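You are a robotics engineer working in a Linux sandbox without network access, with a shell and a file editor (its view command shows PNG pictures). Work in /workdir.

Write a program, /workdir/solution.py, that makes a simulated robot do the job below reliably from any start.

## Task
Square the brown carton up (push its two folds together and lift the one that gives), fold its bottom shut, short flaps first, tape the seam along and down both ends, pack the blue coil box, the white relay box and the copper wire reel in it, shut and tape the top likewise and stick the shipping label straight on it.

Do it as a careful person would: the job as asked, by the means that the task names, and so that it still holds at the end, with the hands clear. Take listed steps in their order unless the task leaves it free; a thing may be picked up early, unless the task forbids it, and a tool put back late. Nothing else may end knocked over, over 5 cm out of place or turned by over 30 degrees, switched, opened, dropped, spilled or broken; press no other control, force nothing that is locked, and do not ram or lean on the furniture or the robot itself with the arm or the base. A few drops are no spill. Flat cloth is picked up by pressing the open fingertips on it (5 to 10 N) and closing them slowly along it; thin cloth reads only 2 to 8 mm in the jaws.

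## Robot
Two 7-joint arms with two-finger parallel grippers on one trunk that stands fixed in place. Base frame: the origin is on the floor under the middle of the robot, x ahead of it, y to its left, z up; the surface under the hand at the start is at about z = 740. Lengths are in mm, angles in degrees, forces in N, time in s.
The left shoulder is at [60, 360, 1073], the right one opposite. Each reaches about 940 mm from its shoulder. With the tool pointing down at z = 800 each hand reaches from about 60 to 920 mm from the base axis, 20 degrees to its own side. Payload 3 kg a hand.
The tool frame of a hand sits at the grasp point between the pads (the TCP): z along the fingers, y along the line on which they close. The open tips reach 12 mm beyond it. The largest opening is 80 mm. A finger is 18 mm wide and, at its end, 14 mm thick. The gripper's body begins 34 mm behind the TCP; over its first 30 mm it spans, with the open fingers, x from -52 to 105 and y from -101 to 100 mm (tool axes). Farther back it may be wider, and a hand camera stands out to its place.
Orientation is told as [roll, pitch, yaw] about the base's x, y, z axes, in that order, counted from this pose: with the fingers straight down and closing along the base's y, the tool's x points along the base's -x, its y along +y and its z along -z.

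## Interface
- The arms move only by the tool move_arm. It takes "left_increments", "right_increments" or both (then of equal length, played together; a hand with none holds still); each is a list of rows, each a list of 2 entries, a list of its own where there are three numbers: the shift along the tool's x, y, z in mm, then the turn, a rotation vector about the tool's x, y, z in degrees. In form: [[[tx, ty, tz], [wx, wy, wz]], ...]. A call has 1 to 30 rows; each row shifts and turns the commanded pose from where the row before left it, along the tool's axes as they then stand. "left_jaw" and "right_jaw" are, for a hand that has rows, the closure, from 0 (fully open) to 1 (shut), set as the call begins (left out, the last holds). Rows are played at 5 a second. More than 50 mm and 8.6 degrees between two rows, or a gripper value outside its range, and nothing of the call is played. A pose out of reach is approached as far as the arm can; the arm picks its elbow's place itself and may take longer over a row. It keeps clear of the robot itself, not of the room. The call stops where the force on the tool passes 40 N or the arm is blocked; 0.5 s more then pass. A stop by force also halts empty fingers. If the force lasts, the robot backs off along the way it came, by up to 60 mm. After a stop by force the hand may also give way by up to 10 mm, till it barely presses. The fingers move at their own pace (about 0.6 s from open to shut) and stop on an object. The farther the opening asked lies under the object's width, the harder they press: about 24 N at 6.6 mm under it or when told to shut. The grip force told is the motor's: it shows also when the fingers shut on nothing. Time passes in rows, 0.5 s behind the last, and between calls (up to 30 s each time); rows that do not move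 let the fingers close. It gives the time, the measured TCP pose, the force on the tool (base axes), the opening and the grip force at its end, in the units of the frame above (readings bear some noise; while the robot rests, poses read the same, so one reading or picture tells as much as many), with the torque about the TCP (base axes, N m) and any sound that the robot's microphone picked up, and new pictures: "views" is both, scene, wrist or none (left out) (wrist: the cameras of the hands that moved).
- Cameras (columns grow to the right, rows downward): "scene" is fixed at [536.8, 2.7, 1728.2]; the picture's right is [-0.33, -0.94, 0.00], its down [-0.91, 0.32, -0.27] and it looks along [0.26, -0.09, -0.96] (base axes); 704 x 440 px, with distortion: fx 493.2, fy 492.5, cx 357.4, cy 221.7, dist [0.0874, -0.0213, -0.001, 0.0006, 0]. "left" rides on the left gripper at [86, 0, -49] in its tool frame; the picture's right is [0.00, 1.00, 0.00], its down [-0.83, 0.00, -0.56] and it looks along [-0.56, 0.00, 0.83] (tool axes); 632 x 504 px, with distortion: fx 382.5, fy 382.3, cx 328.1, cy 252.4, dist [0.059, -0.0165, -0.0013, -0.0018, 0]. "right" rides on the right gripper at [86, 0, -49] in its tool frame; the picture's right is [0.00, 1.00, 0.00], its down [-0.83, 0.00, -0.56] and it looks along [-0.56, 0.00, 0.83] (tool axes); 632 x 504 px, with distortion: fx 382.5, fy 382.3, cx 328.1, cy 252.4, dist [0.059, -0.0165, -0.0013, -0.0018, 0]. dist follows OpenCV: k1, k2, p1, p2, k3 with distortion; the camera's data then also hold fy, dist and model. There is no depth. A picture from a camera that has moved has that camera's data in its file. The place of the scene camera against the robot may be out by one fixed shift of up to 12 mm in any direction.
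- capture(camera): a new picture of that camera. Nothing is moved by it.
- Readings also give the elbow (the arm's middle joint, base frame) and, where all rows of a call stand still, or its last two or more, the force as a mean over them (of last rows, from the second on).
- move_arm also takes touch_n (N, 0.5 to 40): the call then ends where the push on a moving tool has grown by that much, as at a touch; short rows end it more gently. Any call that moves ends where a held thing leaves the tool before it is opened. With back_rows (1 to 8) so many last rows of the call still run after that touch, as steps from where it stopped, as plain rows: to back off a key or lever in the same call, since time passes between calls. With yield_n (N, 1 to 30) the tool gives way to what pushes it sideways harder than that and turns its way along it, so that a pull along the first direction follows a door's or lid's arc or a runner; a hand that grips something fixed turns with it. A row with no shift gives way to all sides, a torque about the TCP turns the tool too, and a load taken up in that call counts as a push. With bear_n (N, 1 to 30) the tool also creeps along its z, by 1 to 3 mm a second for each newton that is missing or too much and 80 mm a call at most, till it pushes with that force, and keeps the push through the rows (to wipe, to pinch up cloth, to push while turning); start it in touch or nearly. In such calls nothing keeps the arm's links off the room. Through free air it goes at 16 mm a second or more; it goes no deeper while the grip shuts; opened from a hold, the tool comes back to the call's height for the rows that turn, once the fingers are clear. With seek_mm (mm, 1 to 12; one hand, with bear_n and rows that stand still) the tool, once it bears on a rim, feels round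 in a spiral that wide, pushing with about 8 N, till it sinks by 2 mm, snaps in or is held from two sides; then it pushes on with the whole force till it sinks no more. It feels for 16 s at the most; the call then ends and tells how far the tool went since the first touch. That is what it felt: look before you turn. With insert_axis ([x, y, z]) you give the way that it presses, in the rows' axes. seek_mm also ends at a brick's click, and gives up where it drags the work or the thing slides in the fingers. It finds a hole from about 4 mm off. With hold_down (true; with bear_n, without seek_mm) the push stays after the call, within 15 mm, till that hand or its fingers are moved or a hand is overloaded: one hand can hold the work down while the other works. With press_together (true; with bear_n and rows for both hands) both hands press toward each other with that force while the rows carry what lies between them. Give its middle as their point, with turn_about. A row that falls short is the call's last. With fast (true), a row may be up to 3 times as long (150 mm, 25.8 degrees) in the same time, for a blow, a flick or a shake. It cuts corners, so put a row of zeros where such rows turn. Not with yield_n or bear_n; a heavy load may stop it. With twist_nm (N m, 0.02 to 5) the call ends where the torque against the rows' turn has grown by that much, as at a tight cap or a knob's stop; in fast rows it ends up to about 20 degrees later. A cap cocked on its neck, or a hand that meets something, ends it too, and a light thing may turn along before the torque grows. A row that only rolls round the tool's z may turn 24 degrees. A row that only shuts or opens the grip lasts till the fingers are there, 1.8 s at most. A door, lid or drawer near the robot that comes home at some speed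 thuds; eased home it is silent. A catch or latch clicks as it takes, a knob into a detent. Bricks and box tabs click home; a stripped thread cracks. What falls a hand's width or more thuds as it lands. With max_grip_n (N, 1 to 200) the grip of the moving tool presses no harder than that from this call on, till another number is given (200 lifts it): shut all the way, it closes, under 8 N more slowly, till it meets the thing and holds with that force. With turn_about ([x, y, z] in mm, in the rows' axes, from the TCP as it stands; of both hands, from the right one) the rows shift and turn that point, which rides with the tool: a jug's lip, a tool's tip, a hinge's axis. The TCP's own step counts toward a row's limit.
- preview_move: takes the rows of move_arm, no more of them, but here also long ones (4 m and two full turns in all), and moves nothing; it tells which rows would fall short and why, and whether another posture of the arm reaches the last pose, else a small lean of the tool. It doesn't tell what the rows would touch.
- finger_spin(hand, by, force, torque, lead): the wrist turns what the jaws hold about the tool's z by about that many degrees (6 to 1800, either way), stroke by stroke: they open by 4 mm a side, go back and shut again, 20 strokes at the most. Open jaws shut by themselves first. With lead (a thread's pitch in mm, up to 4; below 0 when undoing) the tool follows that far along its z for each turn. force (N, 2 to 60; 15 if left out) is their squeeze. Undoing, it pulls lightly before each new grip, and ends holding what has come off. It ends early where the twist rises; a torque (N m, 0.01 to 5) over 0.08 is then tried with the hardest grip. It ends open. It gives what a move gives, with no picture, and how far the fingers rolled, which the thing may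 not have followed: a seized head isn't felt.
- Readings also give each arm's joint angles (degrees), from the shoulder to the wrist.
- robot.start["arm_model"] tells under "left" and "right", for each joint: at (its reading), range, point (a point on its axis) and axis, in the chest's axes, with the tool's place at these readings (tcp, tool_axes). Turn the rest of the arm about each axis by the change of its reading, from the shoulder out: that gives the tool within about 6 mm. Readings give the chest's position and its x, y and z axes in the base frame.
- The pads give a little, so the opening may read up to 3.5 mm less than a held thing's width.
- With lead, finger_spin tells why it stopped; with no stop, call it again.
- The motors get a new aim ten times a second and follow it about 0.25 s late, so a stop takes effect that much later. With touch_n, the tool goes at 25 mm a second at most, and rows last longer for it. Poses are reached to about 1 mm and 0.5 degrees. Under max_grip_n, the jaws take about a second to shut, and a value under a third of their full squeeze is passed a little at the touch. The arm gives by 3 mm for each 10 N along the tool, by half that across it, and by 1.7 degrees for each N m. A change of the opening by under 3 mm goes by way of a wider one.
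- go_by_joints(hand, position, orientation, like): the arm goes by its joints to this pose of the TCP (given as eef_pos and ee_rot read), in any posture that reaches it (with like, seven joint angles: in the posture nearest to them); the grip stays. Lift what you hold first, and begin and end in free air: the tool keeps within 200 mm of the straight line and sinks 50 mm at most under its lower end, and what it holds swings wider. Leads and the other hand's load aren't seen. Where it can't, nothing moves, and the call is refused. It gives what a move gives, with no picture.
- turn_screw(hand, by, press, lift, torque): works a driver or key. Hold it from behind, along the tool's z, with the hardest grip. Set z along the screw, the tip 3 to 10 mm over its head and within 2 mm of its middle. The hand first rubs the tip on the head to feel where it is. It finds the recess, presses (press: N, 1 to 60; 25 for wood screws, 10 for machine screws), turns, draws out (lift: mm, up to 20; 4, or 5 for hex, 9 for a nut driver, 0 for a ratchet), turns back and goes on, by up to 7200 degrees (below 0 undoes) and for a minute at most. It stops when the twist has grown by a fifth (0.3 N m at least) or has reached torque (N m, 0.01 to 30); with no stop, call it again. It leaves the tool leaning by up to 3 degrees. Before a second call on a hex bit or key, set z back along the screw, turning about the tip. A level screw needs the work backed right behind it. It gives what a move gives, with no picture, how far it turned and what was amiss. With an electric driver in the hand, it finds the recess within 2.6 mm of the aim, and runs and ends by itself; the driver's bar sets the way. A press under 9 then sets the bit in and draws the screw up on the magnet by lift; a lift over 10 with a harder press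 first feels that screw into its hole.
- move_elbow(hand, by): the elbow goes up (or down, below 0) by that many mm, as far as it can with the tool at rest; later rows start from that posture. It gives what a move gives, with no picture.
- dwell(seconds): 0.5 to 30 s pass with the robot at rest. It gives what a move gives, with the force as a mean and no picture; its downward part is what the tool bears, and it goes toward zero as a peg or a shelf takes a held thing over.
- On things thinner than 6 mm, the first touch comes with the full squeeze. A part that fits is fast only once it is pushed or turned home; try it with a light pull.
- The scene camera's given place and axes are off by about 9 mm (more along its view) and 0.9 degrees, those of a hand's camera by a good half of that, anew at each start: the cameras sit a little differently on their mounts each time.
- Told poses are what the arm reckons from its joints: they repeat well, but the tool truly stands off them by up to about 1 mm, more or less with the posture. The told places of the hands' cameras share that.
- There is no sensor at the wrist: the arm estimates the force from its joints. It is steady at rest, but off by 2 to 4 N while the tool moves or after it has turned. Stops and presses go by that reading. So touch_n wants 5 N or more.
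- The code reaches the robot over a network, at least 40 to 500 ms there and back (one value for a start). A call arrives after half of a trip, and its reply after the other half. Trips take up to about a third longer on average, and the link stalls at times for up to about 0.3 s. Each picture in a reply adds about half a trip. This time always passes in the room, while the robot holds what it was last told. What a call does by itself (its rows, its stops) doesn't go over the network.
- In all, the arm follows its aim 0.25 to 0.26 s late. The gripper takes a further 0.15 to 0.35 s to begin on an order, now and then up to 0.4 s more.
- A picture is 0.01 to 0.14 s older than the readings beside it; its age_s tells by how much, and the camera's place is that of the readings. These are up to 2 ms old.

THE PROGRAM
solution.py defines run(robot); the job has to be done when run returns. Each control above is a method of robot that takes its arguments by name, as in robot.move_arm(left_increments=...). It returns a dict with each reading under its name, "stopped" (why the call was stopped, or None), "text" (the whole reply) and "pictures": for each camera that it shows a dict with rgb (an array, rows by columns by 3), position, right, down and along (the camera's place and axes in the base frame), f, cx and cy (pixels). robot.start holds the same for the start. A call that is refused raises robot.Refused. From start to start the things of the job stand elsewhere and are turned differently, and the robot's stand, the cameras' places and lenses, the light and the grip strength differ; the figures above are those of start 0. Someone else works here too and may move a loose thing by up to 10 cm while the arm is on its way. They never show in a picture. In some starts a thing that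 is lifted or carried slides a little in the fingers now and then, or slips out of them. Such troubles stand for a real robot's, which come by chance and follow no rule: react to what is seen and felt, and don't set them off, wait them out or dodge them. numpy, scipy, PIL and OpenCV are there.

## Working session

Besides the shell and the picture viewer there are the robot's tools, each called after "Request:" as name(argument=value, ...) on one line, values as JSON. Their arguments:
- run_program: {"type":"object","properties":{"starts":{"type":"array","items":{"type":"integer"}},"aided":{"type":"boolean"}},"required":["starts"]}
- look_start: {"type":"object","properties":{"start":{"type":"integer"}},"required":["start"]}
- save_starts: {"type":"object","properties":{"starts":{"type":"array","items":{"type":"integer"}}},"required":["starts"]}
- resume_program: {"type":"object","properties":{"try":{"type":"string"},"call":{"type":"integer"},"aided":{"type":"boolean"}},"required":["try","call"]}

Start 0 reads:
time_s: 0.0
left_eef_pos: [519.8, 194.1, 1078.5]
left_ee_rot: [0.0, 0.0, -0.1]
left_wrist_force: [0.0, 0.0, 0.0]
left_wrist_torque: [0.0, 0.0, 0.0]
left_gripper_width: 80.1
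left_gripper_force: 0.0
left_joint angles: [14.7, -10.4, 4.9, 129.2, 1.0, 61.2, 19.0]
left_elbow: [82.2, 346.9, 1399.0]
right_eef_pos: [623.4, -296.5, 975.8]
right_ee_rot: [0.0, 0.0, 0.0]
right_wrist_force: [0.0, 0.0, 0.0]
right_wrist_torque: [0.0, 0.0, 0.0]
right_gripper_width: 80.1
right_gripper_force: 0.0
right_joint angles: [5.3, 9.6, 1.2, 121.1, -0.3, 49.3, 6.7]
right_elbow: [193.0, -346.0, 1370.9]
chest position: [-0.1, -0.1, 1073.0]
chest axes: [[1.0, 0.0, 0.0], [0.0, 1.0, 0.0], [0.0, 0.0, 1.0]]
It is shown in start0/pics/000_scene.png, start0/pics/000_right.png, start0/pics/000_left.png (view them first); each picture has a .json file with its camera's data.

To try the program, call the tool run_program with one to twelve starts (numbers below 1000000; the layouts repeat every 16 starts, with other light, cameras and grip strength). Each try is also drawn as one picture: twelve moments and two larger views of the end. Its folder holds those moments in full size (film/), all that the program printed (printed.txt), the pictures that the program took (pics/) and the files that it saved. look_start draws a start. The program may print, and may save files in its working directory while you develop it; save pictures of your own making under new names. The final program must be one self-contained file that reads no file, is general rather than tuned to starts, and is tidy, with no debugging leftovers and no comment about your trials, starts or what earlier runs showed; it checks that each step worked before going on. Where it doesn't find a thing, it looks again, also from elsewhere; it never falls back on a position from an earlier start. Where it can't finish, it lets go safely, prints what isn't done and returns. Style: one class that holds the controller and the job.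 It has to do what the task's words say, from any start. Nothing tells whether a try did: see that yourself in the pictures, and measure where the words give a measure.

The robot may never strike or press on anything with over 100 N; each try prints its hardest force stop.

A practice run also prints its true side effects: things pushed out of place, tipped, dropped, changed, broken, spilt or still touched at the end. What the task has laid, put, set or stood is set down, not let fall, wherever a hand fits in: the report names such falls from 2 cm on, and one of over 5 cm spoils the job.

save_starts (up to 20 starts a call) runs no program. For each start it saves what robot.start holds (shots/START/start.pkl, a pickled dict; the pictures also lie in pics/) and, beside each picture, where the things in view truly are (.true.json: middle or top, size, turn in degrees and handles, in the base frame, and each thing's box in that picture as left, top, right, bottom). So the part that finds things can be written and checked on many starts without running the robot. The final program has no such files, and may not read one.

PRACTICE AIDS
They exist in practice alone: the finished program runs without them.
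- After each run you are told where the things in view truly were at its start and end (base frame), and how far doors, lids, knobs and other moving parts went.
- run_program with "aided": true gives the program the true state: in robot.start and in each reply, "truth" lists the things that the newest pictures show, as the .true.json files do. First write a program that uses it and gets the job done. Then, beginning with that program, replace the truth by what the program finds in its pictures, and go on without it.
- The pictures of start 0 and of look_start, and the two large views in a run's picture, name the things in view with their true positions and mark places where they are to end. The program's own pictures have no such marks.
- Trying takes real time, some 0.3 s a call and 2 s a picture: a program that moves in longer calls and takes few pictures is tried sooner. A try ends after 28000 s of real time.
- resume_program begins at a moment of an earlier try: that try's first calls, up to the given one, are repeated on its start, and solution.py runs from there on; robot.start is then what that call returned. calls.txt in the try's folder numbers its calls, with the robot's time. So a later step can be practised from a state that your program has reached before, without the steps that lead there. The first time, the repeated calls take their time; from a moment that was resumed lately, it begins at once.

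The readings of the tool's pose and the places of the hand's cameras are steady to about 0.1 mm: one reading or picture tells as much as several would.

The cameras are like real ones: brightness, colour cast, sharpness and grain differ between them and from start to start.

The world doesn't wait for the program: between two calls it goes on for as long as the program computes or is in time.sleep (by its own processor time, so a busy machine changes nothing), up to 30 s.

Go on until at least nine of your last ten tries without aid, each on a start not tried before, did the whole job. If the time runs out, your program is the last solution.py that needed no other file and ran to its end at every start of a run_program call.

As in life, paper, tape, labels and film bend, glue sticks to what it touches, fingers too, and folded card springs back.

```bash
cd /workdir; ls -laR . | head -50; nproc; free -g; python3 -V; python3 -c "import numpy, scipy, cv2, PIL; print(numpy.__version__, scipy.__version__, cv2.__version__, PIL.__version__)"; for f in start0/pics/*.json; do echo $f; cat $f; echo; done
```

```text
.:
total 16
drwxr-xr-x  4 agent agent 4096 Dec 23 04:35 .
drwxr-xr-x 22 root  root  4096 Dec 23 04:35 ..
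drwxr-xr-x  2 agent agent 4096 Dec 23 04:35 pics
drwxr-xr-x  3 agent agent 4096 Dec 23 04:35 start0

./pics:
total 8
drwxr-xr-x 2 agent agent 4096 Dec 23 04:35 .
drwxr-xr-x 4 agent agent 4096 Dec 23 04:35 ..

./start0:
total 12
drwxr-xr-x 3 agent agent 4096 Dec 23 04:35 .
drwxr-xr-x 4 agent agent 4096 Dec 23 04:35 ..
drwxr-xr-x 2 agent agent 4096 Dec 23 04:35 pics

./start0/pics:
total 1196
drwxr-xr-x 2 agent agent   4096 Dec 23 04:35 .
drwxr-xr-x 3 agent agent   4096 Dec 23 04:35 ..
-rw-r--r-- 1 agent agent    273 Jan  1  1970 000_left.json
-rw-r--r-- 1 agent agent 397306 Jan  1  1970 000_left.png
-rw-r--r-- 1 agent agent    274 Jan  1  1970 000_right.json
-rw-r--r-- 1 agent agent 319737 Jan  1  1970 000_right.png
-rw-r--r-- 1 agent agent    273 Jan  1  1970 000_scene.json
-rw-r--r-- 1 agent agent 480762 Jan  1  1970 000_scene.png
2
               total        used        free      shared  buff/cache   available
Mem:               3           0           3           0           0           3
Swap:              0           0           0
Python 3.13.15
2.3.5 1.16.1 4.12.0 12.3.0
start0/pics/000_left.json
{"position": [433.3, 193.9, 1128.0], "right": [0.0011, 1.0, 0.0001], "down": [0.8262, -0.0009, 0.5633], "along": [0.5633, -0.0006, -0.8262], "f": 382.5, "cx": 328.1, "cy": 252.4, "fy": 382.3, "dist": [0.059, -0.0165, -0.0013, -0.0018, 0], "model": "radial", "age_s": 0.032}
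start0/pics/000_right.json
{"position": [536.9, -296.6, 1024.1], "right": [0.0008, 1.0, -0.0006], "down": [0.8262, -0.0004, 0.5634], "along": [0.5634, -0.001, -0.8262], "f": 382.5, "cx": 328.1, "cy": 252.4, "fy": 382.3, "dist": [0.059, -0.0165, -0.0013, -0.0018, 0], "model": "radial", "age_s": 0.052}
start0/pics/000_scene.json
{"position": [536.8, 2.7, 1728.2], "right": [-0.3284, -0.9445, 0.0], "down": [-0.9093, 0.3161, -0.2706], "along": [0.2556, -0.0889, -0.9627], "f": 493.2, "cx": 357.4, "cy": 221.7, "fy": 492.5, "dist": [0.0874, -0.0213, -0.001, 0.0006, 0], "model": "radial", "age_s": 0.066}
```

View /workdir/start0/pics/000_scene.png

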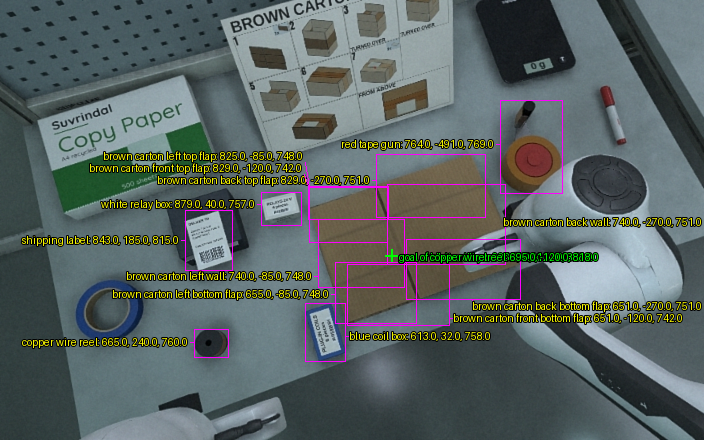

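View /workdir/start0/pics/000_left.png

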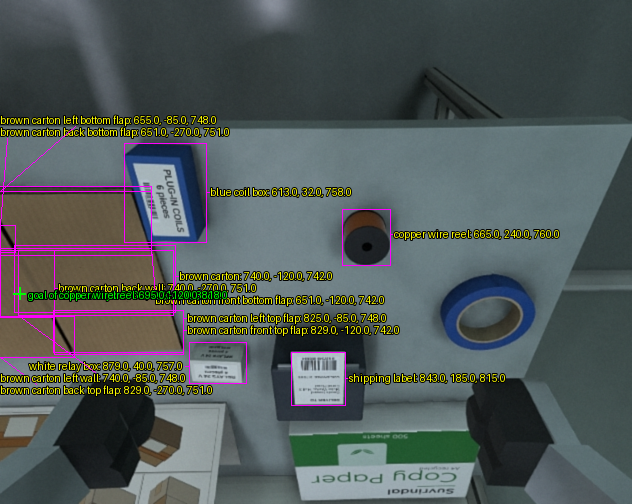

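View /workdir/start0/pics/000_right.png

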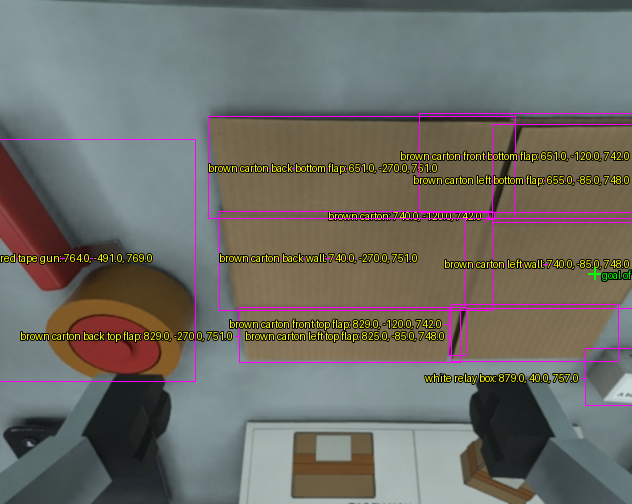

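Request:
save_starts(starts=[0,1,2,3,4,5,6,7,8,9,10,11,12,13,14,15])

```text
shots/0: start.pkl, pics/000_scene.true.json, pics/000_right.true.json, pics/000_left.true.json
shots/1: start.pkl, pics/000_scene.true.json, pics/000_right.true.json, pics/000_left.true.json
shots/2: start.pkl, pics/000_scene.true.json, pics/000_right.true.json, pics/000_left.true.json
shots/3: start.pkl, pics/000_scene.true.json, pics/000_right.true.json, pics/000_left.true.json
shots/4: start.pkl, pics/000_scene.true.json, pics/000_right.true.json, pics/000_left.true.json
shots/5: start.pkl, pics/000_scene.true.json, pics/000_right.true.json, pics/000_left.true.json
shots/6: start.pkl, pics/000_scene.true.json, pics/000_right.true.json, pics/000_left.true.json
shots/7: start.pkl, pics/000_scene.true.json, pics/000_right.true.json, pics/000_left.true.json
shots/8: start.pkl, pics/000_scene.true.json, pics/000_right.true.json, pics/000_left.true.json
shots/9: start.pkl, pics/000_scene.true.json, pics/000_right.true.json, pics/000_left.true.json
shots/10: start.pkl, pics/000_scene.true.json, pics/000_right.true.json, pics/000_left.true.json
shots/11: start.pkl, pics/000_scene.true.json, pics/000_right.true.json, pics/000_left.true.json
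shots/12: start.pkl, pics/000_scene.true.json, pics/000_right.true.json, pics/000_left.true.json
shots/13: start.pkl, pics/000_scene.true.json, pics/000_right.true.json, pics/000_left.true.json
shots/14: start.pkl, pics/000_scene.true.json, pics/000_right.true.json, pics/000_left.true.json
shots/15: start.pkl, pics/000_scene.true.json, pics/000_right.true.json, pics/000_left.true.json
```

```bash
cd /workdir; ls -R shots/0; python3 -c "
import json
for c in ['scene']:
    d=json.load(open(f'shots/0/pics/000_{c}.true.json'))
    print(type(d))
    for t in (d if isinstance(d,list) else d.items()): print(t)
import pickle
s=pickle.load(open('shots/0/start.pkl','rb'))
for k,v in s.items():
    if k=='pictures':
        for c,p in v.items(): print(c,{a:(b if a!='rgb' else b.shape) for a,b in p.items()})
    else: print(k,':',v)
"
```

```text
shots/0:
pics
start.pkl

shots/0/pics:
000_left.json
000_left.png
000_left.true.json
000_right.json
000_right.png
000_right.true.json
000_scene.json
000_scene.png
000_scene.true.json
<class 'dict'>
('time_s', 0.0)
('things', [{'name': 'brown carton', 'centre': [740.0, -120.0, 742.0], 'size': [220.0, 101.0, 4.0], 'yaw': -90.0, 'tilt': 0, 'foot_top_z': [740.0, 743.0]}, {'name': 'blue coil box', 'centre': [613.0, 32.0, 758.0], 'size': [95.0, 52.0, 36.0], 'yaw': -2.0, 'tilt': 0, 'foot_top_z': [740.0, 776.0], 'box': [305, 303, 345, 361]}, {'name': 'brown carton inside', 'top': [695.0, -120.0, 818.0], 'size': [208.0, 138.0], 'yaw': -90.0}, {'name': 'white relay box', 'centre': [879.0, 40.0, 757.0], 'size': [70.0, 45.0, 34.0], 'yaw': -95.0, 'tilt': 0, 'foot_top_z': [740.0, 774.0], 'box': [261, 192, 301, 225]}, {'name': 'copper wire reel', 'centre': [665.0, 240.0, 760.0], 'size': [50.0, 50.0, 40.0], 'yaw': -168.0, 'tilt': 0, 'foot_top_z': [740.0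, 780.0], 'box': [194, 329, 228, 357]}, {'name': 'shipping label', 'centre': [843.0, 185.0, 815.0], 'size': [64.0, 100.0, 0.0], 'yaw': -90.0, 'tilt': 0, 'foot_top_z': [814.0, 816.0], 'box': [185, 210, 232, 270]}, {'name': 'brown carton back bottom flap', 'centre': [651.0, -270.0, 751.0], 'handles': [[621.0, -306.0, 751.0]], 'moves': 'turns', 'axis': [0.0, -1.0, 0.0], 'pivot': [689.0, -270.0, 751.0], 'now': 0.0, 'shut_open': [90.0, 0.0], 'box': [406, 239, 520, 299]}, {'name': 'brown carton back wall', 'centre': [740.0, -270.0, 751.0], 'moves': 'turns', 'axis': [-1.0, 0.0, 0.0], 'pivot': [740.0, -380.0, 749.0], 'now': 178.0, 'shut_open': [90.0, 0.0], 'box': [387, 184, 505, 264]}, {'name': 'brown carton front bottom flap', 'centre': [651.0, -120.0, 742.0], 'handles': [[621.0, -84.0, 742.0]], 'moves': 'turns', 'axis': [0.0, 1.0, 0.0], 'pivot': [689.0, -120.0, 742.0], 'now': 0.0, 'shut_open': [90.0, 0.0], 'box': [347, 264, 449, 325]}, {'name': 'brown carton back top flap', 'centre': [829.0, -270.0, 751.0], 'handles': [[859.0, -270.0, 751.0]], 'moves': 'turns', 'axis': [0.0, 1.0, 0.0], 'pivot': [791.0, -270.0, 751.0], 'now': 0.0, 'shut_open': [90.0, 0.0], 'box': [376, 154, 485, 217]}, {'name': 'brown carton left bottom flap', 'centre': [655.0, -85.0, 748.0], 'handles': [[625.0, -109.0, 749.0]], 'moves': 'turns', 'axis': [0.0, -1.0, 0.03], 'pivot': [693.0, -85.0, 748.0], 'now': 0.0, 'shut_open': [90.0, 0.0], 'box': [335, 262, 416, 323]}, {'name': 'red tape gun', 'centre': [764.0, -491.0, 769.0], 'size': [307.0, 125.0, 58.0], 'yaw': 10.0, 'tilt': 0, 'foot_top_z': [740.0, 798.0], 'handles': [[675.0, -524.0, 769.0]], 'box': [500, 100, 562, 193]}, {'name': 'brown carton left wall', 'centre': [740.0, -85.0, 748.0], 'moves': 'turns', 'axis': [-1.0, 0.0, 0.0], 'pivot': [740.0, -160.0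, 749.0], 'now': 2.0, 'shut_open': [90.0, 0.0], 'box': [318, 219, 404, 287]}, {'name': 'brown carton front top flap', 'centre': [829.0, -120.0, 742.0], 'handles': [[859.0, -120.0, 742.0]], 'moves': 'turns', 'axis': [0.0, -1.0, 0.0], 'pivot': [791.0, -120.0, 742.0], 'now': 0.0, 'shut_open': [90.0, 0.0], 'box': [308, 186, 388, 219]}, {'name': 'brown carton left top flap', 'centre': [825.0, -85.0, 748.0], 'handles': [[855.0, -85.0, 748.0]], 'moves': 'turns', 'axis': [0.0, 1.0, -0.03], 'pivot': [787.0, -85.0, 748.0], 'now': 0.0, 'shut_open': [90.0, 0.0], 'box': [309, 187, 387, 242]}])
stopped : None
text : time_s: 0.0
left_eef_pos: [519.8, 194.1, 1078.5]
left_ee_rot: [0.0, 0.0, -0.1]
left_wrist_force: [0.0, 0.0, 0.0]
left_wrist_torque: [0.0, 0.0, 0.0]
left_gripper_width: 80.1
left_gripper_force: 0.0
left_joint angles: [14.7, -10.4, 4.9, 129.2, 1.0, 61.2, 19.0]
left_elbow: [82.2, 346.9, 1399.0]
right_eef_pos: [623.4, -296.5, 975.8]
right_ee_rot: [0.0, 0.0, 0.0]
right_wrist_force: [0.0, 0.0, 0.0]
right_wrist_torque: [0.0, 0.0, 0.0]
right_gripper_width: 80.1
right_gripper_force: 0.0
right_joint angles: [5.3, 9.6, 1.2, 121.1, -0.3, 49.3, 6.7]
right_elbow: [193.0, -346.0, 1370.9]
chest position: [-0.1, -0.1, 1073.0]
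chest axes: [[1.0, 0.0, 0.0], [0.0, 1.0, 0.0], [0.0, 0.0, 1.0]]
time_s : 0.0
left_eef_pos : [519.8, 194.1, 1078.5]
left_ee_rot : [0.0, 0.0, -0.1]
left_wrist_force : [0.0, 0.0, 0.0]
left_wrist_torque : [0.0, 0.0, 0.0]
left_gripper_width : 80.1
left_gripper_force : 0.0
left_joint angles : [14.7, -10.4, 4.9, 129.2, 1.0, 61.2, 19.0]
left_elbow : [82.2, 346.9, 1399.0]
right_eef_pos : [623.4, -296.5, 975.8]
right_ee_rot : [0.0, 0.0, 0.0]
right_wrist_force : [0.0, 0.0, 0.0]
right_wrist_torque : [0.0, 0.0, 0.0]
right_gripper_width : 80.1
right_gripper_force : 0.0
right_joint angles : [5.3, 9.6, 1.2, 121.1, -0.3, 49.3, 6.7]
right_elbow : [193.0, -346.0, 1370.9]
chest position : [-0.1, -0.1, 1073.0]
chest axes : [[1.0, 0.0, 0.0], [0.0, 1.0, 0.0], [0.0, 0.0, 1.0]]
scene {'position': array([ 536.8,    2.7, 1728.2]), 'right': array([-0.3284, -0.9445,  0.    ]), 'down': array([-0.9093,  0.3161, -0.2706]), 'along': array([ 0.2556, -0.0889, -0.9627]), 'f': 493.2, 'cx': 357.4, 'cy': 221.7, 'fy': 492.5, 'dist': array([ 0.0874, -0.0213, -0.001 ,  0.0006,  0.    ]), 'model': 'radial', 'age_s': 0.066, 'rgb': (440, 704, 3)}
right {'position': array([ 536.9, -296.6, 1024.1]), 'right': array([ 8.e-04,  1.e+00, -6.e-04]), 'down': array([ 8.262e-01, -4.000e-04,  5.634e-01]), 'along': array([ 0.5634, -0.001 , -0.8262]), 'f': 382.5, 'cx': 328.1, 'cy': 252.4, 'fy': 382.3, 'dist': array([ 0.059 , -0.0165, -0.0013, -0.0018,  0.    ]), 'model': 'radial', 'age_s': 0.052, 'rgb': (504, 632, 3)}
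left {'position': array([ 433.3,  193.9, 1128. ]), 'right': array([1.1e-03, 1.0e+00, 1.0e-04]), 'down': array([ 0.8262, -0.0009,  0.5633]), 'along': array([ 5.633e-01, -6.000e-04, -8.262e-01]), 'f': 382.5, 'cx': 328.1, 'cy': 252.4, 'fy': 382.3, 'dist': array([ 0.059 , -0.0165, -0.0013, -0.0018,  0.    ]), 'model': 'radial', 'age_s': 0.032, 'rgb': (504, 632, 3)}
arm_model : {'left': {'at': [14.72, -10.35, 4.91, 129.15, 0.99, 61.19, 19.02], 'range': [[-164.0, 164.0], [-99.0, 99.0], [-164.0, 164.0], [6.0, 174.0], [-164.0, 164.0], [-33.0, 179.0], [-209.0, 119.0]], 'point': [[60.0, 360.0, 0.0], [60.0, 360.0, 0.0], [5.1, 374.4, 310.9], [81.5, 347.0, 325.6], [436.6, 222.8, 212.7], [436.6, 222.8, 212.7], [519.7, 194.1, 105.6]], 'axis': [[0.0, 0.0, -1.0], [0.2541, 0.9672, 0.0], [0.1738, -0.0457, -0.9837], [0.3346, 0.9422, 0.0154], [-0.8279, 0.2862, 0.4823], [0.3268, 0.9451, 0.0002], [0.0004, -0.0004, 1.0]], 'slides': [False, False, False, False, False, False, False], 'tcp': [519.6, 194.1, 5.6], 'tool_axes': [[-1.0, 0.001, 0.0004], [0.001, 1.0, 0.0004], [-0.0004, 0.0004, -1.0]]}, 'right': {'at': [5.26, 9.61, 1.19, 121.12, -0.3, 49.29, 6.67], 'range': [[-164.0, 164.0], [-99.0, 99.0], [-164.0, 164.0], [6.0, 174.0], [-164.0, 164.0], [-33.0, 179.0], [-209.0, 119.0]], 'point': [[60.0, -360.0, 0.0], [60.0, -360.0, 0.0], [112.5, -355.2, 311.6], [193.4, -346.0, 297.8], [535.9, -306.7, 109.8], [535.9, -306.7, 109.8], [623.3, -296.6, 2.8]], 'axis': [[0.0, 0.0, 1.0], [-0.0916, 0.9958, 0.0], [0.1662, 0.0153, 0.986], [-0.112, 0.9937, 0.0035], [0.7528, 0.0872, -0.6524], [-0.1155, 0.9933, -0.0005], [-0.0003, -0.0006, -1.0]], 'slides': [False, False, False, False, False, False, False], 'tcp': [623.3, -296.7, -97.2], 'tool_axes': [[-1.0, 0.0006, 0.0003], [0.0006, 1.0, -0.0006], [-0.0003, -0.0006,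 -1.0]]}}
```

```bash
cd /workdir; cat > tools_sheet.py <<'E'
import pickle, cv2, numpy as np, json
ims=[]
for s in range(16):
    d=pickle.load(open(f'shots/{s}/start.pkl','rb'))
    im=d['pictures']['scene']['rgb'][:,:,::-1].copy()
    cv2.putText(im,str(s),(5,25),0,1,(0,255,255),2)
    ims.append(im)
for k in range(4):
    g=ims[4*k:4*k+4]
    cv2.imwrite(f'pics/sheet{k}.png',np.vstack([np.hstack(g[:2]),np.hstack(g[2:])]))
d=pickle.load(open(f'shots/0/start.pkl','rb'))
im=d['pictures']['scene']['rgb'][:,:,::-1]
cv2.imwrite('pics/s0big.png',cv2.resize(im,None,fx=2.2,fy=2.2,interpolation=cv2.INTER_CUBIC))
for s in range(16):
    print('---',s)
    th={}
    for c in ['scene','left','right']:
        for t in json.load(open(f'shots/{s}/pics/000_{c}.true.json'))['things']: th[t['name']]=t
    for n in ['brown carton','brown carton inside','brown carton back wall','brown carton left wall','blue coil box','white relay box','copper wire reel','shipping label','red tape gun']:
        t=th.get(n)
        if t: print(n,{k:v for k,v in t.items() if k not in('name','box','moves','shut_open')})
    print([n for n in th if 'carton' not in n])
E
python3 tools_sheet.py
```

```text
--- 0
brown carton {'centre': [740.0, -120.0, 742.0], 'size': [220.0, 101.0, 4.0], 'yaw': -90.0, 'tilt': 0, 'foot_top_z': [740.0, 743.0]}
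brown carton inside {'top': [695.0, -120.0, 818.0], 'size': [208.0, 138.0], 'yaw': -90.0}
brown carton back wall {'centre': [740.0, -270.0, 751.0], 'axis': [-1.0, 0.0, 0.0], 'pivot': [740.0, -380.0, 749.0], 'now': 178.0}
brown carton left wall {'centre': [740.0, -85.0, 748.0], 'axis': [-1.0, 0.0, 0.0], 'pivot': [740.0, -160.0, 749.0], 'now': 2.0}
blue coil box {'centre': [613.0, 32.0, 758.0], 'size': [95.0, 52.0, 36.0], 'yaw': -2.0, 'tilt': 0, 'foot_top_z': [740.0, 776.0]}
white relay box {'centre': [879.0, 40.0, 757.0], 'size': [70.0, 45.0, 34.0], 'yaw': -95.0, 'tilt': 0, 'foot_top_z': [740.0, 774.0]}
copper wire reel {'centre': [665.0, 240.0, 760.0], 'size': [50.0, 50.0, 40.0], 'yaw': -168.0, 'tilt': 0, 'foot_top_z': [740.0, 780.0]}
shipping label {'centre': [843.0, 185.0, 815.0], 'size': [64.0, 100.0, 0.0], 'yaw': -90.0, 'tilt': 0, 'foot_top_z': [814.0, 816.0]}
red tape gun {'centre': [764.0, -491.0, 769.0], 'size': [307.0, 125.0, 58.0], 'yaw': 10.0, 'tilt': 0, 'foot_top_z': [740.0, 798.0], 'handles': [[675.0, -524.0, 769.0]]}
['blue coil box', 'white relay box', 'copper wire reel', 'shipping label', 'red tape gun']
--- 1
brown carton {'centre': [726.0, -207.0, 742.0], 'size': [220.0, 101.0, 4.0], 'yaw': -89.0, 'tilt': 0, 'foot_top_z': [740.0, 743.0]}
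brown carton inside {'top': [682.0, -207.0, 818.0], 'size': [208.0, 138.0], 'yaw': -89.0}
brown carton back wall {'centre': [729.0, -357.0, 751.0], 'axis': [-1.0, -0.02, 0.0], 'pivot': [731.0, -467.0, 749.0], 'now': 178.0}
brown carton left wall {'centre': [726.0, -172.0, 748.0], 'axis': [-1.0, -0.02, 0.0], 'pivot': [727.0, -247.0, 749.0], 'now': 2.0}
blue coil box {'centre': [679.0, -17.0, 758.0], 'size': [95.0, 52.0, 36.0], 'yaw': 115.0, 'tilt': 0, 'foot_top_z': [740.0, 776.0]}
white relay box {'centre': [628.0, 133.0, 757.0], 'size': [70.0, 45.0, 34.0], 'yaw': 42.0, 'tilt': 0, 'foot_top_z': [740.0, 774.0]}
copper wire reel {'centre': [811.0, -6.0, 760.0], 'size': [50.0, 50.0, 40.0], 'yaw': 145.0, 'tilt': 0, 'foot_top_z': [740.0, 780.0]}
shipping label {'centre': [823.0, 175.0, 815.0], 'size': [64.0, 100.0, 0.0], 'yaw': -109.0, 'tilt': 0, 'foot_top_z': [814.0, 816.0]}
red tape gun {'centre': [767.0, -580.0, 769.0], 'size': [307.0, 125.0, 58.0], 'yaw': -8.0, 'tilt': 0, 'foot_top_z': [740.0, 798.0], 'handles': [[672.0, -583.0, 769.0]]}
['blue coil box', 'white relay box', 'copper wire reel', 'shipping label', 'label feeder', 'masking tape', 'red tape gun']
--- 2
brown carton inside {'top': [678.0, -189.0, 818.0], 'size': [208.0, 138.0], 'yaw': -88.0}
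brown carton back wall {'centre': [728.0, -337.0, 751.0], 'axis': [-1.0, -0.03, 0.0], 'pivot': [732.0, -447.0, 749.0], 'now': 178.0}
brown carton left wall {'centre': [721.0, -152.0, 748.0], 'axis': [-1.0, -0.03, 0.0], 'pivot': [724.0, -227.0, 749.0], 'now': 2.0}
blue coil box {'centre': [677.0, 31.0, 758.0], 'size': [95.0, 52.0, 36.0], 'yaw': 150.0, 'tilt': 0, 'foot_top_z': [740.0, 776.0]}
white relay box {'centre': [676.0, 163.0, 757.0], 'size': [70.0, 45.0, 34.0], 'yaw': -44.0, 'tilt': 0, 'foot_top_z': [740.0, 774.0]}
copper wire reel {'centre': [776.0, 140.0, 760.0], 'size': [50.0, 50.0, 40.0], 'yaw': 91.0, 'tilt': 0, 'foot_top_z': [740.0, 780.0]}
shipping label {'centre': [849.0, 32.0, 815.0], 'size': [64.0, 100.0, 0.0], 'yaw': -101.0, 'tilt': 0, 'foot_top_z': [814.0, 816.0]}
red tape gun {'centre': [805.0, -617.0, 769.0], 'size': [307.0, 125.0, 58.0], 'yaw': 6.0, 'tilt': 0, 'foot_top_z': [740.0, 798.0], 'handles': [[714.0, -644.0, 769.0]]}
['blue coil box', 'white relay box', 'copper wire reel', 'shipping label', 'masking tape', 'label feeder', 'red tape gun']
--- 3
brown carton {'centre': [740.0, -220.0, 742.0], 'size': [220.0, 101.0, 4.0], 'yaw': -90.0, 'tilt': 0, 'foot_top_z': [740.0, 743.0]}
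brown carton inside {'top': [695.0, -220.0, 818.0], 'size': [208.0, 138.0], 'yaw': -90.0}
brown carton back wall {'centre': [740.0, -370.0, 751.0], 'axis': [-1.0, 0.0, 0.0], 'pivot': [740.0, -480.0, 749.0], 'now': 178.0}
brown carton left wall {'centre': [740.0, -185.0, 748.0], 'axis': [-1.0, 0.0, 0.0], 'pivot': [740.0, -260.0, 749.0], 'now': 2.0}
blue coil box {'centre': [718.0, -38.0, 758.0], 'size': [95.0, 52.0, 36.0], 'yaw': -81.0, 'tilt': 0, 'foot_top_z': [740.0, 776.0]}
white relay box {'centre': [611.0, 3.0, 757.0], 'size': [70.0, 45.0, 34.0], 'yaw': -130.0, 'tilt': 0, 'foot_top_z': [740.0, 774.0]}
copper wire reel {'centre': [660.0, 231.0, 760.0], 'size': [50.0, 50.0, 40.0], 'yaw': 88.0, 'tilt': 0, 'foot_top_z': [740.0, 780.0]}
shipping label {'centre': [843.0, 85.0, 815.0], 'size': [64.0, 100.0, 0.0], 'yaw': -90.0, 'tilt': 0, 'foot_top_z': [814.0, 816.0]}
['blue coil box', 'white relay box', 'copper wire reel', 'shipping label', 'masking tape', 'label feeder']
--- 4
brown carton {'centre': [740.0, -270.0, 742.0], 'size': [220.0, 101.0, 4.0], 'yaw': -90.0, 'tilt': 0, 'foot_top_z': [740.0, 743.0]}
brown carton inside {'top': [695.0, -270.0, 818.0], 'size': [208.0, 138.0], 'yaw': -90.0}
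brown carton back wall {'centre': [740.0, -420.0, 751.0], 'axis': [-1.0, 0.0, 0.0], 'pivot': [740.0, -530.0, 749.0], 'now': 178.0}
brown carton left wall {'centre': [740.0, -235.0, 748.0], 'axis': [-1.0, 0.0, 0.0], 'pivot': [740.0, -310.0, 749.0], 'now': 2.0}
blue coil box {'centre': [662.0, 25.0, 758.0], 'size': [95.0, 52.0, 36.0], 'yaw': 101.0, 'tilt': 0, 'foot_top_z': [740.0, 776.0]}
white relay box {'centre': [737.0, -101.0, 757.0], 'size': [70.0, 45.0, 34.0], 'yaw': 116.0, 'tilt': 0, 'foot_top_z': [740.0, 774.0]}
copper wire reel {'centre': [640.0, 178.0, 760.0], 'size': [50.0, 50.0, 40.0], 'yaw': -68.0, 'tilt': 0, 'foot_top_z': [740.0, 780.0]}
shipping label {'centre': [843.0, 35.0, 815.0], 'size': [64.0, 100.0, 0.0], 'yaw': -90.0, 'tilt': 0, 'foot_top_z': [814.0, 816.0]}
['blue coil box', 'white relay box', 'copper wire reel', 'shipping label', 'masking tape']
--- 5
brown carton {'centre': [799.0, -300.0, 742.0], 'size': [220.0, 101.0, 4.0], 'yaw': -95.0, 'tilt': 0, 'foot_top_z': [740.0, 743.0]}
brown carton inside {'top': [755.0, -296.0, 818.0], 'size': [208.0, 138.0], 'yaw': -95.0}
brown carton back wall {'centre': [786.0, -450.0, 751.0], 'axis': [-1.0, 0.09, 0.0], 'pivot': [777.0, -559.0, 749.0], 'now': 178.0}
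brown carton left wall {'centre': [803.0, -265.0, 748.0], 'axis': [-1.0, 0.09, 0.0], 'pivot': [796.0, -340.0, 749.0], 'now': 2.0}
blue coil box {'centre': [705.0, -53.0, 758.0], 'size': [95.0, 52.0, 36.0], 'yaw': -149.0, 'tilt': 0, 'foot_top_z': [740.0, 776.0]}
white relay box {'centre': [641.0, 225.0, 757.0], 'size': [70.0, 45.0, 34.0], 'yaw': 54.0, 'tilt': 0, 'foot_top_z': [740.0, 774.0]}
copper wire reel {'centre': [701.0, 53.0, 760.0], 'size': [50.0, 50.0, 40.0], 'yaw': -165.0, 'tilt': 0, 'foot_top_z': [740.0, 780.0]}
shipping label {'centre': [854.0, 15.0, 815.0], 'size': [64.0, 100.0, 0.0], 'yaw': -101.0, 'tilt': 0, 'foot_top_z': [814.0, 816.0]}
red tape gun {'centre': [762.0, -648.0, 769.0], 'size': [307.0, 125.0, 58.0], 'yaw': 12.0, 'tilt': 0, 'foot_top_z': [740.0, 798.0], 'handles': [[674.0, -684.0, 769.0]]}
['blue coil box', 'white relay box', 'copper wire reel', 'shipping label', 'red tape gun', 'masking tape']
--- 6
brown carton {'centre': [735.0, -206.0, 742.0], 'size': [220.0, 101.0, 4.0], 'yaw': -72.0, 'tilt': 0, 'foot_top_z': [740.0, 743.0]}
brown carton inside {'top': [693.0, -220.0, 818.0], 'size': [208.0, 138.0], 'yaw': -72.0}
brown carton back wall {'centre': [782.0, -348.0, 751.0], 'axis': [-0.95, -0.31, 0.0], 'pivot': [817.0, -452.0, 749.0], 'now': 178.0}
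brown carton left wall {'centre': [724.0, -172.0, 748.0], 'axis': [-0.95, -0.31, 0.0], 'pivot': [748.0, -244.0, 749.0], 'now': 2.0}
blue coil box {'centre': [752.0, 138.0, 758.0], 'size': [95.0, 52.0, 36.0], 'yaw': -167.0, 'tilt': 0, 'foot_top_z': [740.0, 776.0]}
white relay box {'centre': [670.0, 275.0, 757.0], 'size': [70.0, 45.0, 34.0], 'yaw': -43.0, 'tilt': 0, 'foot_top_z': [740.0, 774.0]}
copper wire reel {'centre': [630.0, 69.0, 760.0], 'size': [50.0, 50.0, 40.0], 'yaw': 102.0, 'tilt': 0, 'foot_top_z': [740.0, 780.0]}
shipping label {'centre': [779.0, 9.0, 815.0], 'size': [64.0, 100.0, 0.0], 'yaw': -92.0, 'tilt': 0, 'foot_top_z': [814.0, 816.0]}
['blue coil box', 'white relay box', 'copper wire reel', 'shipping label', 'label feeder', 'masking tape']
--- 7
brown carton {'centre': [755.0, -190.0, 742.0], 'size': [220.0, 101.0, 4.0], 'yaw': -91.0, 'tilt': 0, 'foot_top_z': [740.0, 743.0]}
brown carton inside {'top': [711.0, -189.0, 818.0], 'size': [208.0, 138.0], 'yaw': -91.0}
brown carton back wall {'centre': [753.0, -340.0, 751.0], 'axis': [-1.0, 0.01, 0.0], 'pivot': [752.0, -449.0, 749.0], 'now': 178.0}
brown carton left wall {'centre': [756.0, -155.0, 748.0], 'axis': [-1.0, 0.01, 0.0], 'pivot': [755.0, -230.0, 749.0], 'now': 2.0}
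blue coil box {'centre': [750.0, 56.0, 758.0], 'size': [95.0, 52.0, 36.0], 'yaw': 56.0, 'tilt': 0, 'foot_top_z': [740.0, 776.0]}
white relay box {'centre': [638.0, 22.0, 757.0], 'size': [70.0, 45.0, 34.0], 'yaw': 57.0, 'tilt': 0, 'foot_top_z': [740.0, 774.0]}
copper wire reel {'centre': [737.0, 239.0, 760.0], 'size': [50.0, 50.0, 40.0], 'yaw': -55.0, 'tilt': 0, 'foot_top_z': [740.0, 780.0]}
shipping label {'centre': [843.0, 135.0, 815.0], 'size': [64.0, 100.0, 0.0], 'yaw': -90.0, 'tilt': 0, 'foot_top_z': [814.0, 816.0]}
['blue coil box', 'white relay box', 'copper wire reel', 'shipping label', 'masking tape', 'label feeder']
--- 8
brown carton {'centre': [708.0, -200.0, 742.0], 'size': [220.0, 101.0, 4.0], 'yaw': -84.0, 'tilt': 0, 'foot_top_z': [740.0, 743.0]}
brown carton inside {'top': [664.0, -204.0, 818.0], 'size': [208.0, 138.0], 'yaw': -84.0}
brown carton back wall {'centre': [724.0, -349.0, 751.0], 'axis': [-0.99, -0.1, 0.0], 'pivot': [735.0, -458.0, 749.0], 'now': 178.0}
brown carton left wall {'centre': [705.0, -165.0, 748.0], 'axis': [-0.99, -0.1, 0.0], 'pivot': [713.0, -239.0, 749.0], 'now': 2.0}
blue coil box {'centre': [688.0, -14.0, 758.0], 'size': [95.0, 52.0, 36.0], 'yaw': 74.0, 'tilt': 0, 'foot_top_z': [740.0, 776.0]}
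white relay box {'centre': [717.0, 99.0, 757.0], 'size': [70.0, 45.0, 34.0], 'yaw': 113.0, 'tilt': 0, 'foot_top_z': [740.0, 774.0]}
copper wire reel {'centre': [805.0, 26.0, 760.0], 'size': [50.0, 50.0, 40.0], 'yaw': 61.0, 'tilt': 0, 'foot_top_z': [740.0, 780.0]}
shipping label {'centre': [845.0, 146.0, 815.0], 'size': [64.0, 100.0, 0.0], 'yaw': -83.0, 'tilt': 0, 'foot_top_z': [814.0, 816.0]}
['blue coil box', 'white relay box', 'copper wire reel', 'shipping label', 'label feeder', 'masking tape']
--- 9
brown carton {'centre': [694.0, -136.0, 742.0], 'size': [220.0, 101.0, 4.0], 'yaw': -81.0, 'tilt': 0, 'foot_top_z': [740.0, 743.0]}
brown carton inside {'top': [650.0, -143.0, 818.0], 'size': [208.0, 138.0], 'yaw': -81.0}
brown carton back wall {'centre': [717.0, -284.0, 751.0], 'axis': [-0.99, -0.16, 0.0], 'pivot': [734.0, -393.0, 749.0], 'now': 178.0}
brown carton left wall {'centre': [688.0, -101.0, 748.0], 'axis': [-0.99, -0.16, 0.0], 'pivot': [700.0, -175.0, 749.0], 'now': 2.0}
blue coil box {'centre': [724.0, 60.0, 758.0], 'size': [95.0, 52.0, 36.0], 'yaw': -120.0, 'tilt': 0, 'foot_top_z': [740.0, 776.0]}
white relay box {'centre': [668.0, 259.0, 757.0], 'size': [70.0, 45.0, 34.0], 'yaw': 141.0, 'tilt': 0, 'foot_top_z': [740.0, 774.0]}
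copper wire reel {'centre': [762.0, 212.0, 760.0], 'size': [50.0, 50.0, 40.0], 'yaw': -32.0, 'tilt': 0, 'foot_top_z': [740.0, 780.0]}
shipping label {'centre': [864.0, 142.0, 815.0], 'size': [64.0, 100.0, 0.0], 'yaw': -114.0, 'tilt': 0, 'foot_top_z': [814.0, 816.0]}
['blue coil box', 'white relay box', 'copper wire reel', 'shipping label', 'masking tape', 'label feeder']
--- 10
brown carton {'centre': [712.0, -24.0, 742.0], 'size': [220.0, 101.0, 4.0], 'yaw': -81.0, 'tilt': 0, 'foot_top_z': [740.0, 743.0]}
brown carton inside {'top': [668.0, -31.0, 818.0], 'size': [208.0, 138.0], 'yaw': -81.0}
brown carton back wall {'centre': [735.0, -172.0, 751.0], 'axis': [-0.99, -0.15, 0.0], 'pivot': [752.0, -281.0, 749.0], 'now': 178.0}
brown carton left wall {'centre': [707.0, 11.0, 748.0], 'axis': [-0.99, -0.15, 0.0], 'pivot': [718.0, -63.0, 749.0], 'now': 2.0}
blue coil box {'centre': [664.0, 168.0, 758.0], 'size': [95.0, 52.0, 36.0], 'yaw': -26.0, 'tilt': 0, 'foot_top_z': [740.0, 776.0]}
white relay box {'centre': [626.0, 300.0, 757.0], 'size': [70.0, 45.0, 34.0], 'yaw': -56.0, 'tilt': 0, 'foot_top_z': [740.0, 774.0]}
copper wire reel {'centre': [708.0, 259.0, 760.0], 'size': [50.0, 50.0, 40.0], 'yaw': -98.0, 'tilt': 0, 'foot_top_z': [740.0, 780.0]}
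shipping label {'centre': [869.0, 104.0, 815.0], 'size': [64.0, 100.0, 0.0], 'yaw': -75.0, 'tilt': 0, 'foot_top_z': [814.0, 816.0]}
red tape gun {'centre': [764.0, -393.0, 769.0], 'size': [307.0, 125.0, 58.0], 'yaw': 33.0, 'tilt': 0, 'foot_top_z': [740.0, 798.0], 'handles': [[695.0, -458.0, 769.0]]}
['blue coil box', 'white relay box', 'copper wire reel', 'shipping label', 'masking tape', 'red tape gun']
--- 11
brown carton {'centre': [669.0, -51.0, 742.0], 'size': [220.0, 101.0, 4.0], 'yaw': -77.0, 'tilt': 0, 'foot_top_z': [740.0, 743.0]}
brown carton inside {'top': [626.0, -61.0, 818.0], 'size': [208.0, 138.0], 'yaw': -77.0}
brown carton back wall {'centre': [704.0, -196.0, 751.0], 'axis': [-0.97, -0.23, 0.0], 'pivot': [729.0, -303.0, 749.0], 'now': 178.0}
brown carton left wall {'centre': [661.0, -16.0, 748.0], 'axis': [-0.97, -0.23, 0.0], 'pivot': [678.0, -89.0, 749.0], 'now': 2.0}
blue coil box {'centre': [650.0, 156.0, 758.0], 'size': [95.0, 52.0, 36.0], 'yaw': 42.0, 'tilt': 0, 'foot_top_z': [740.0, 776.0]}
white relay box {'centre': [591.0, 306.0, 757.0], 'size': [70.0, 45.0, 34.0], 'yaw': -117.0, 'tilt': 0, 'foot_top_z': [740.0, 774.0]}
copper wire reel {'centre': [674.0, 356.0, 760.0], 'size': [50.0, 50.0, 40.0], 'yaw': 20.0, 'tilt': 0, 'foot_top_z': [740.0, 780.0]}
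shipping label {'centre': [852.0, 178.0, 815.0], 'size': [64.0, 100.0, 0.0], 'yaw': -92.0, 'tilt': 0, 'foot_top_z': [814.0, 816.0]}
['blue coil box', 'white relay box', 'copper wire reel', 'shipping label', 'masking tape', 'label feeder']
--- 12
brown carton {'centre': [740.0, -111.0, 742.0], 'size': [220.0, 101.0, 4.0], 'yaw': -97.0, 'tilt': 0, 'foot_top_z': [740.0, 743.0]}
brown carton inside {'top': [696.0, -106.0, 818.0], 'size': [208.0, 138.0], 'yaw': -97.0}
brown carton back wall {'centre': [721.0, -260.0, 751.0], 'axis': [-0.99, 0.13, 0.0], 'pivot': [707.0, -369.0, 749.0], 'now': 178.0}
brown carton left wall {'centre': [744.0, -76.0, 748.0], 'axis': [-0.99, 0.13, 0.0], 'pivot': [735.0, -151.0, 749.0], 'now': 2.0}
blue coil box {'centre': [676.0, 106.0, 758.0], 'size': [95.0, 52.0, 36.0], 'yaw': -125.0, 'tilt': 0, 'foot_top_z': [740.0, 776.0]}
white relay box {'centre': [779.0, 104.0, 757.0], 'size': [70.0, 45.0, 34.0], 'yaw': 92.0, 'tilt': 0, 'foot_top_z': [740.0, 774.0]}
copper wire reel {'centre': [835.0, 250.0, 760.0], 'size': [50.0, 50.0, 40.0], 'yaw': -150.0, 'tilt': 0, 'foot_top_z': [740.0, 780.0]}
shipping label {'centre': [893.0, 112.0, 815.0], 'size': [64.0, 100.0, 0.0], 'yaw': -105.0, 'tilt': 0, 'foot_top_z': [814.0, 816.0]}
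['blue coil box', 'white relay box', 'copper wire reel', 'shipping label']
--- 13
brown carton {'centre': [699.0, -214.0, 742.0], 'size': [220.0, 101.0, 4.0], 'yaw': -77.0, 'tilt': 0, 'foot_top_z': [740.0, 743.0]}
brown carton inside {'top': [656.0, -225.0, 818.0], 'size': [208.0, 138.0], 'yaw': -77.0}
brown carton back wall {'centre': [734.0, -360.0, 751.0], 'axis': [-0.97, -0.23, 0.0], 'pivot': [759.0, -467.0, 749.0], 'now': 178.0}
brown carton left wall {'centre': [691.0, -180.0, 748.0], 'axis': [-0.97, -0.23, 0.0], 'pivot': [708.0, -253.0, 749.0], 'now': 2.0}
blue coil box {'centre': [918.0, -172.0, 758.0], 'size': [95.0, 52.0, 36.0], 'yaw': 26.0, 'tilt': 0, 'foot_top_z': [740.0, 776.0]}
white relay box {'centre': [679.0, 150.0, 757.0], 'size': [70.0, 45.0, 34.0], 'yaw': 85.0, 'tilt': 0, 'foot_top_z': [740.0, 774.0]}
copper wire reel {'centre': [780.0, -46.0, 760.0], 'size': [50.0, 50.0, 40.0], 'yaw': -55.0, 'tilt': 0, 'foot_top_z': [740.0, 780.0]}
shipping label {'centre': [778.0, 100.0, 815.0], 'size': [64.0, 100.0, 0.0], 'yaw': -72.0, 'tilt': 0, 'foot_top_z': [814.0, 816.0]}
['blue coil box', 'white relay box', 'copper wire reel', 'shipping label', 'label feeder', 'masking tape']
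--- 14
brown carton {'centre': [723.0, -142.0, 742.0], 'size': [220.0, 101.0, 4.0], 'yaw': -83.0, 'tilt': 0, 'foot_top_z': [740.0, 743.0]}
brown carton inside {'top': [679.0, -148.0, 818.0], 'size': [208.0, 138.0], 'yaw': -83.0}
brown carton back wall {'centre': [742.0, -291.0, 751.0], 'axis': [-0.99, -0.13, 0.0], 'pivot': [756.0, -400.0, 749.0], 'now': 178.0}
brown carton left wall {'centre': [719.0, -107.0, 748.0], 'axis': [-0.99, -0.13, 0.0], 'pivot': [728.0, -182.0, 749.0], 'now': 2.0}
blue coil box {'centre': [715.0, 79.0, 758.0], 'size': [95.0, 52.0, 36.0], 'yaw': -171.0, 'tilt': 0, 'foot_top_z': [740.0, 776.0]}
white relay box {'centre': [692.0, 269.0, 757.0], 'size': [70.0, 45.0, 34.0], 'yaw': -22.0, 'tilt': 0, 'foot_top_z': [740.0, 774.0]}
copper wire reel {'centre': [904.0, 272.0, 760.0], 'size': [50.0, 50.0, 40.0], 'yaw': 87.0, 'tilt': 0, 'foot_top_z': [740.0, 780.0]}
shipping label {'centre': [886.0, 103.0, 815.0], 'size': [64.0, 100.0, 0.0], 'yaw': -99.0, 'tilt': 0, 'foot_top_z': [814.0, 816.0]}
['blue coil box', 'white relay box', 'copper wire reel', 'shipping label']
--- 15
brown carton {'centre': [678.0, -210.0, 742.0], 'size': [220.0, 101.0, 4.0], 'yaw': -87.0, 'tilt': 0, 'foot_top_z': [740.0, 743.0]}
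brown carton inside {'top': [634.0, -213.0, 818.0], 'size': [208.0, 138.0], 'yaw': -87.0}
brown carton back wall {'centre': [687.0, -360.0, 751.0], 'axis': [-1.0, -0.06, 0.0], 'pivot': [693.0, -470.0, 749.0], 'now': 178.0}
brown carton left wall {'centre': [676.0, -175.0, 748.0], 'axis': [-1.0, -0.06, 0.0], 'pivot': [680.0, -250.0, 749.0], 'now': 2.0}
blue coil box {'centre': [698.0, 84.0, 758.0], 'size': [95.0, 52.0, 36.0], 'yaw': -157.0, 'tilt': 0, 'foot_top_z': [740.0, 776.0]}
white relay box {'centre': [665.0, -39.0, 757.0], 'size': [70.0, 45.0, 34.0], 'yaw': 10.0, 'tilt': 0, 'foot_top_z': [740.0, 774.0]}
copper wire reel {'centre': [669.0, 199.0, 760.0], 'size': [50.0, 50.0, 40.0], 'yaw': 94.0, 'tilt': 0, 'foot_top_z': [740.0, 780.0]}
shipping label {'centre': [827.0, 72.0, 815.0], 'size': [64.0, 100.0, 0.0], 'yaw': -58.0, 'tilt': 0, 'foot_top_z': [814.0, 816.0]}
['blue coil box', 'white relay box', 'copper wire reel', 'shipping label', 'label feeder']
```

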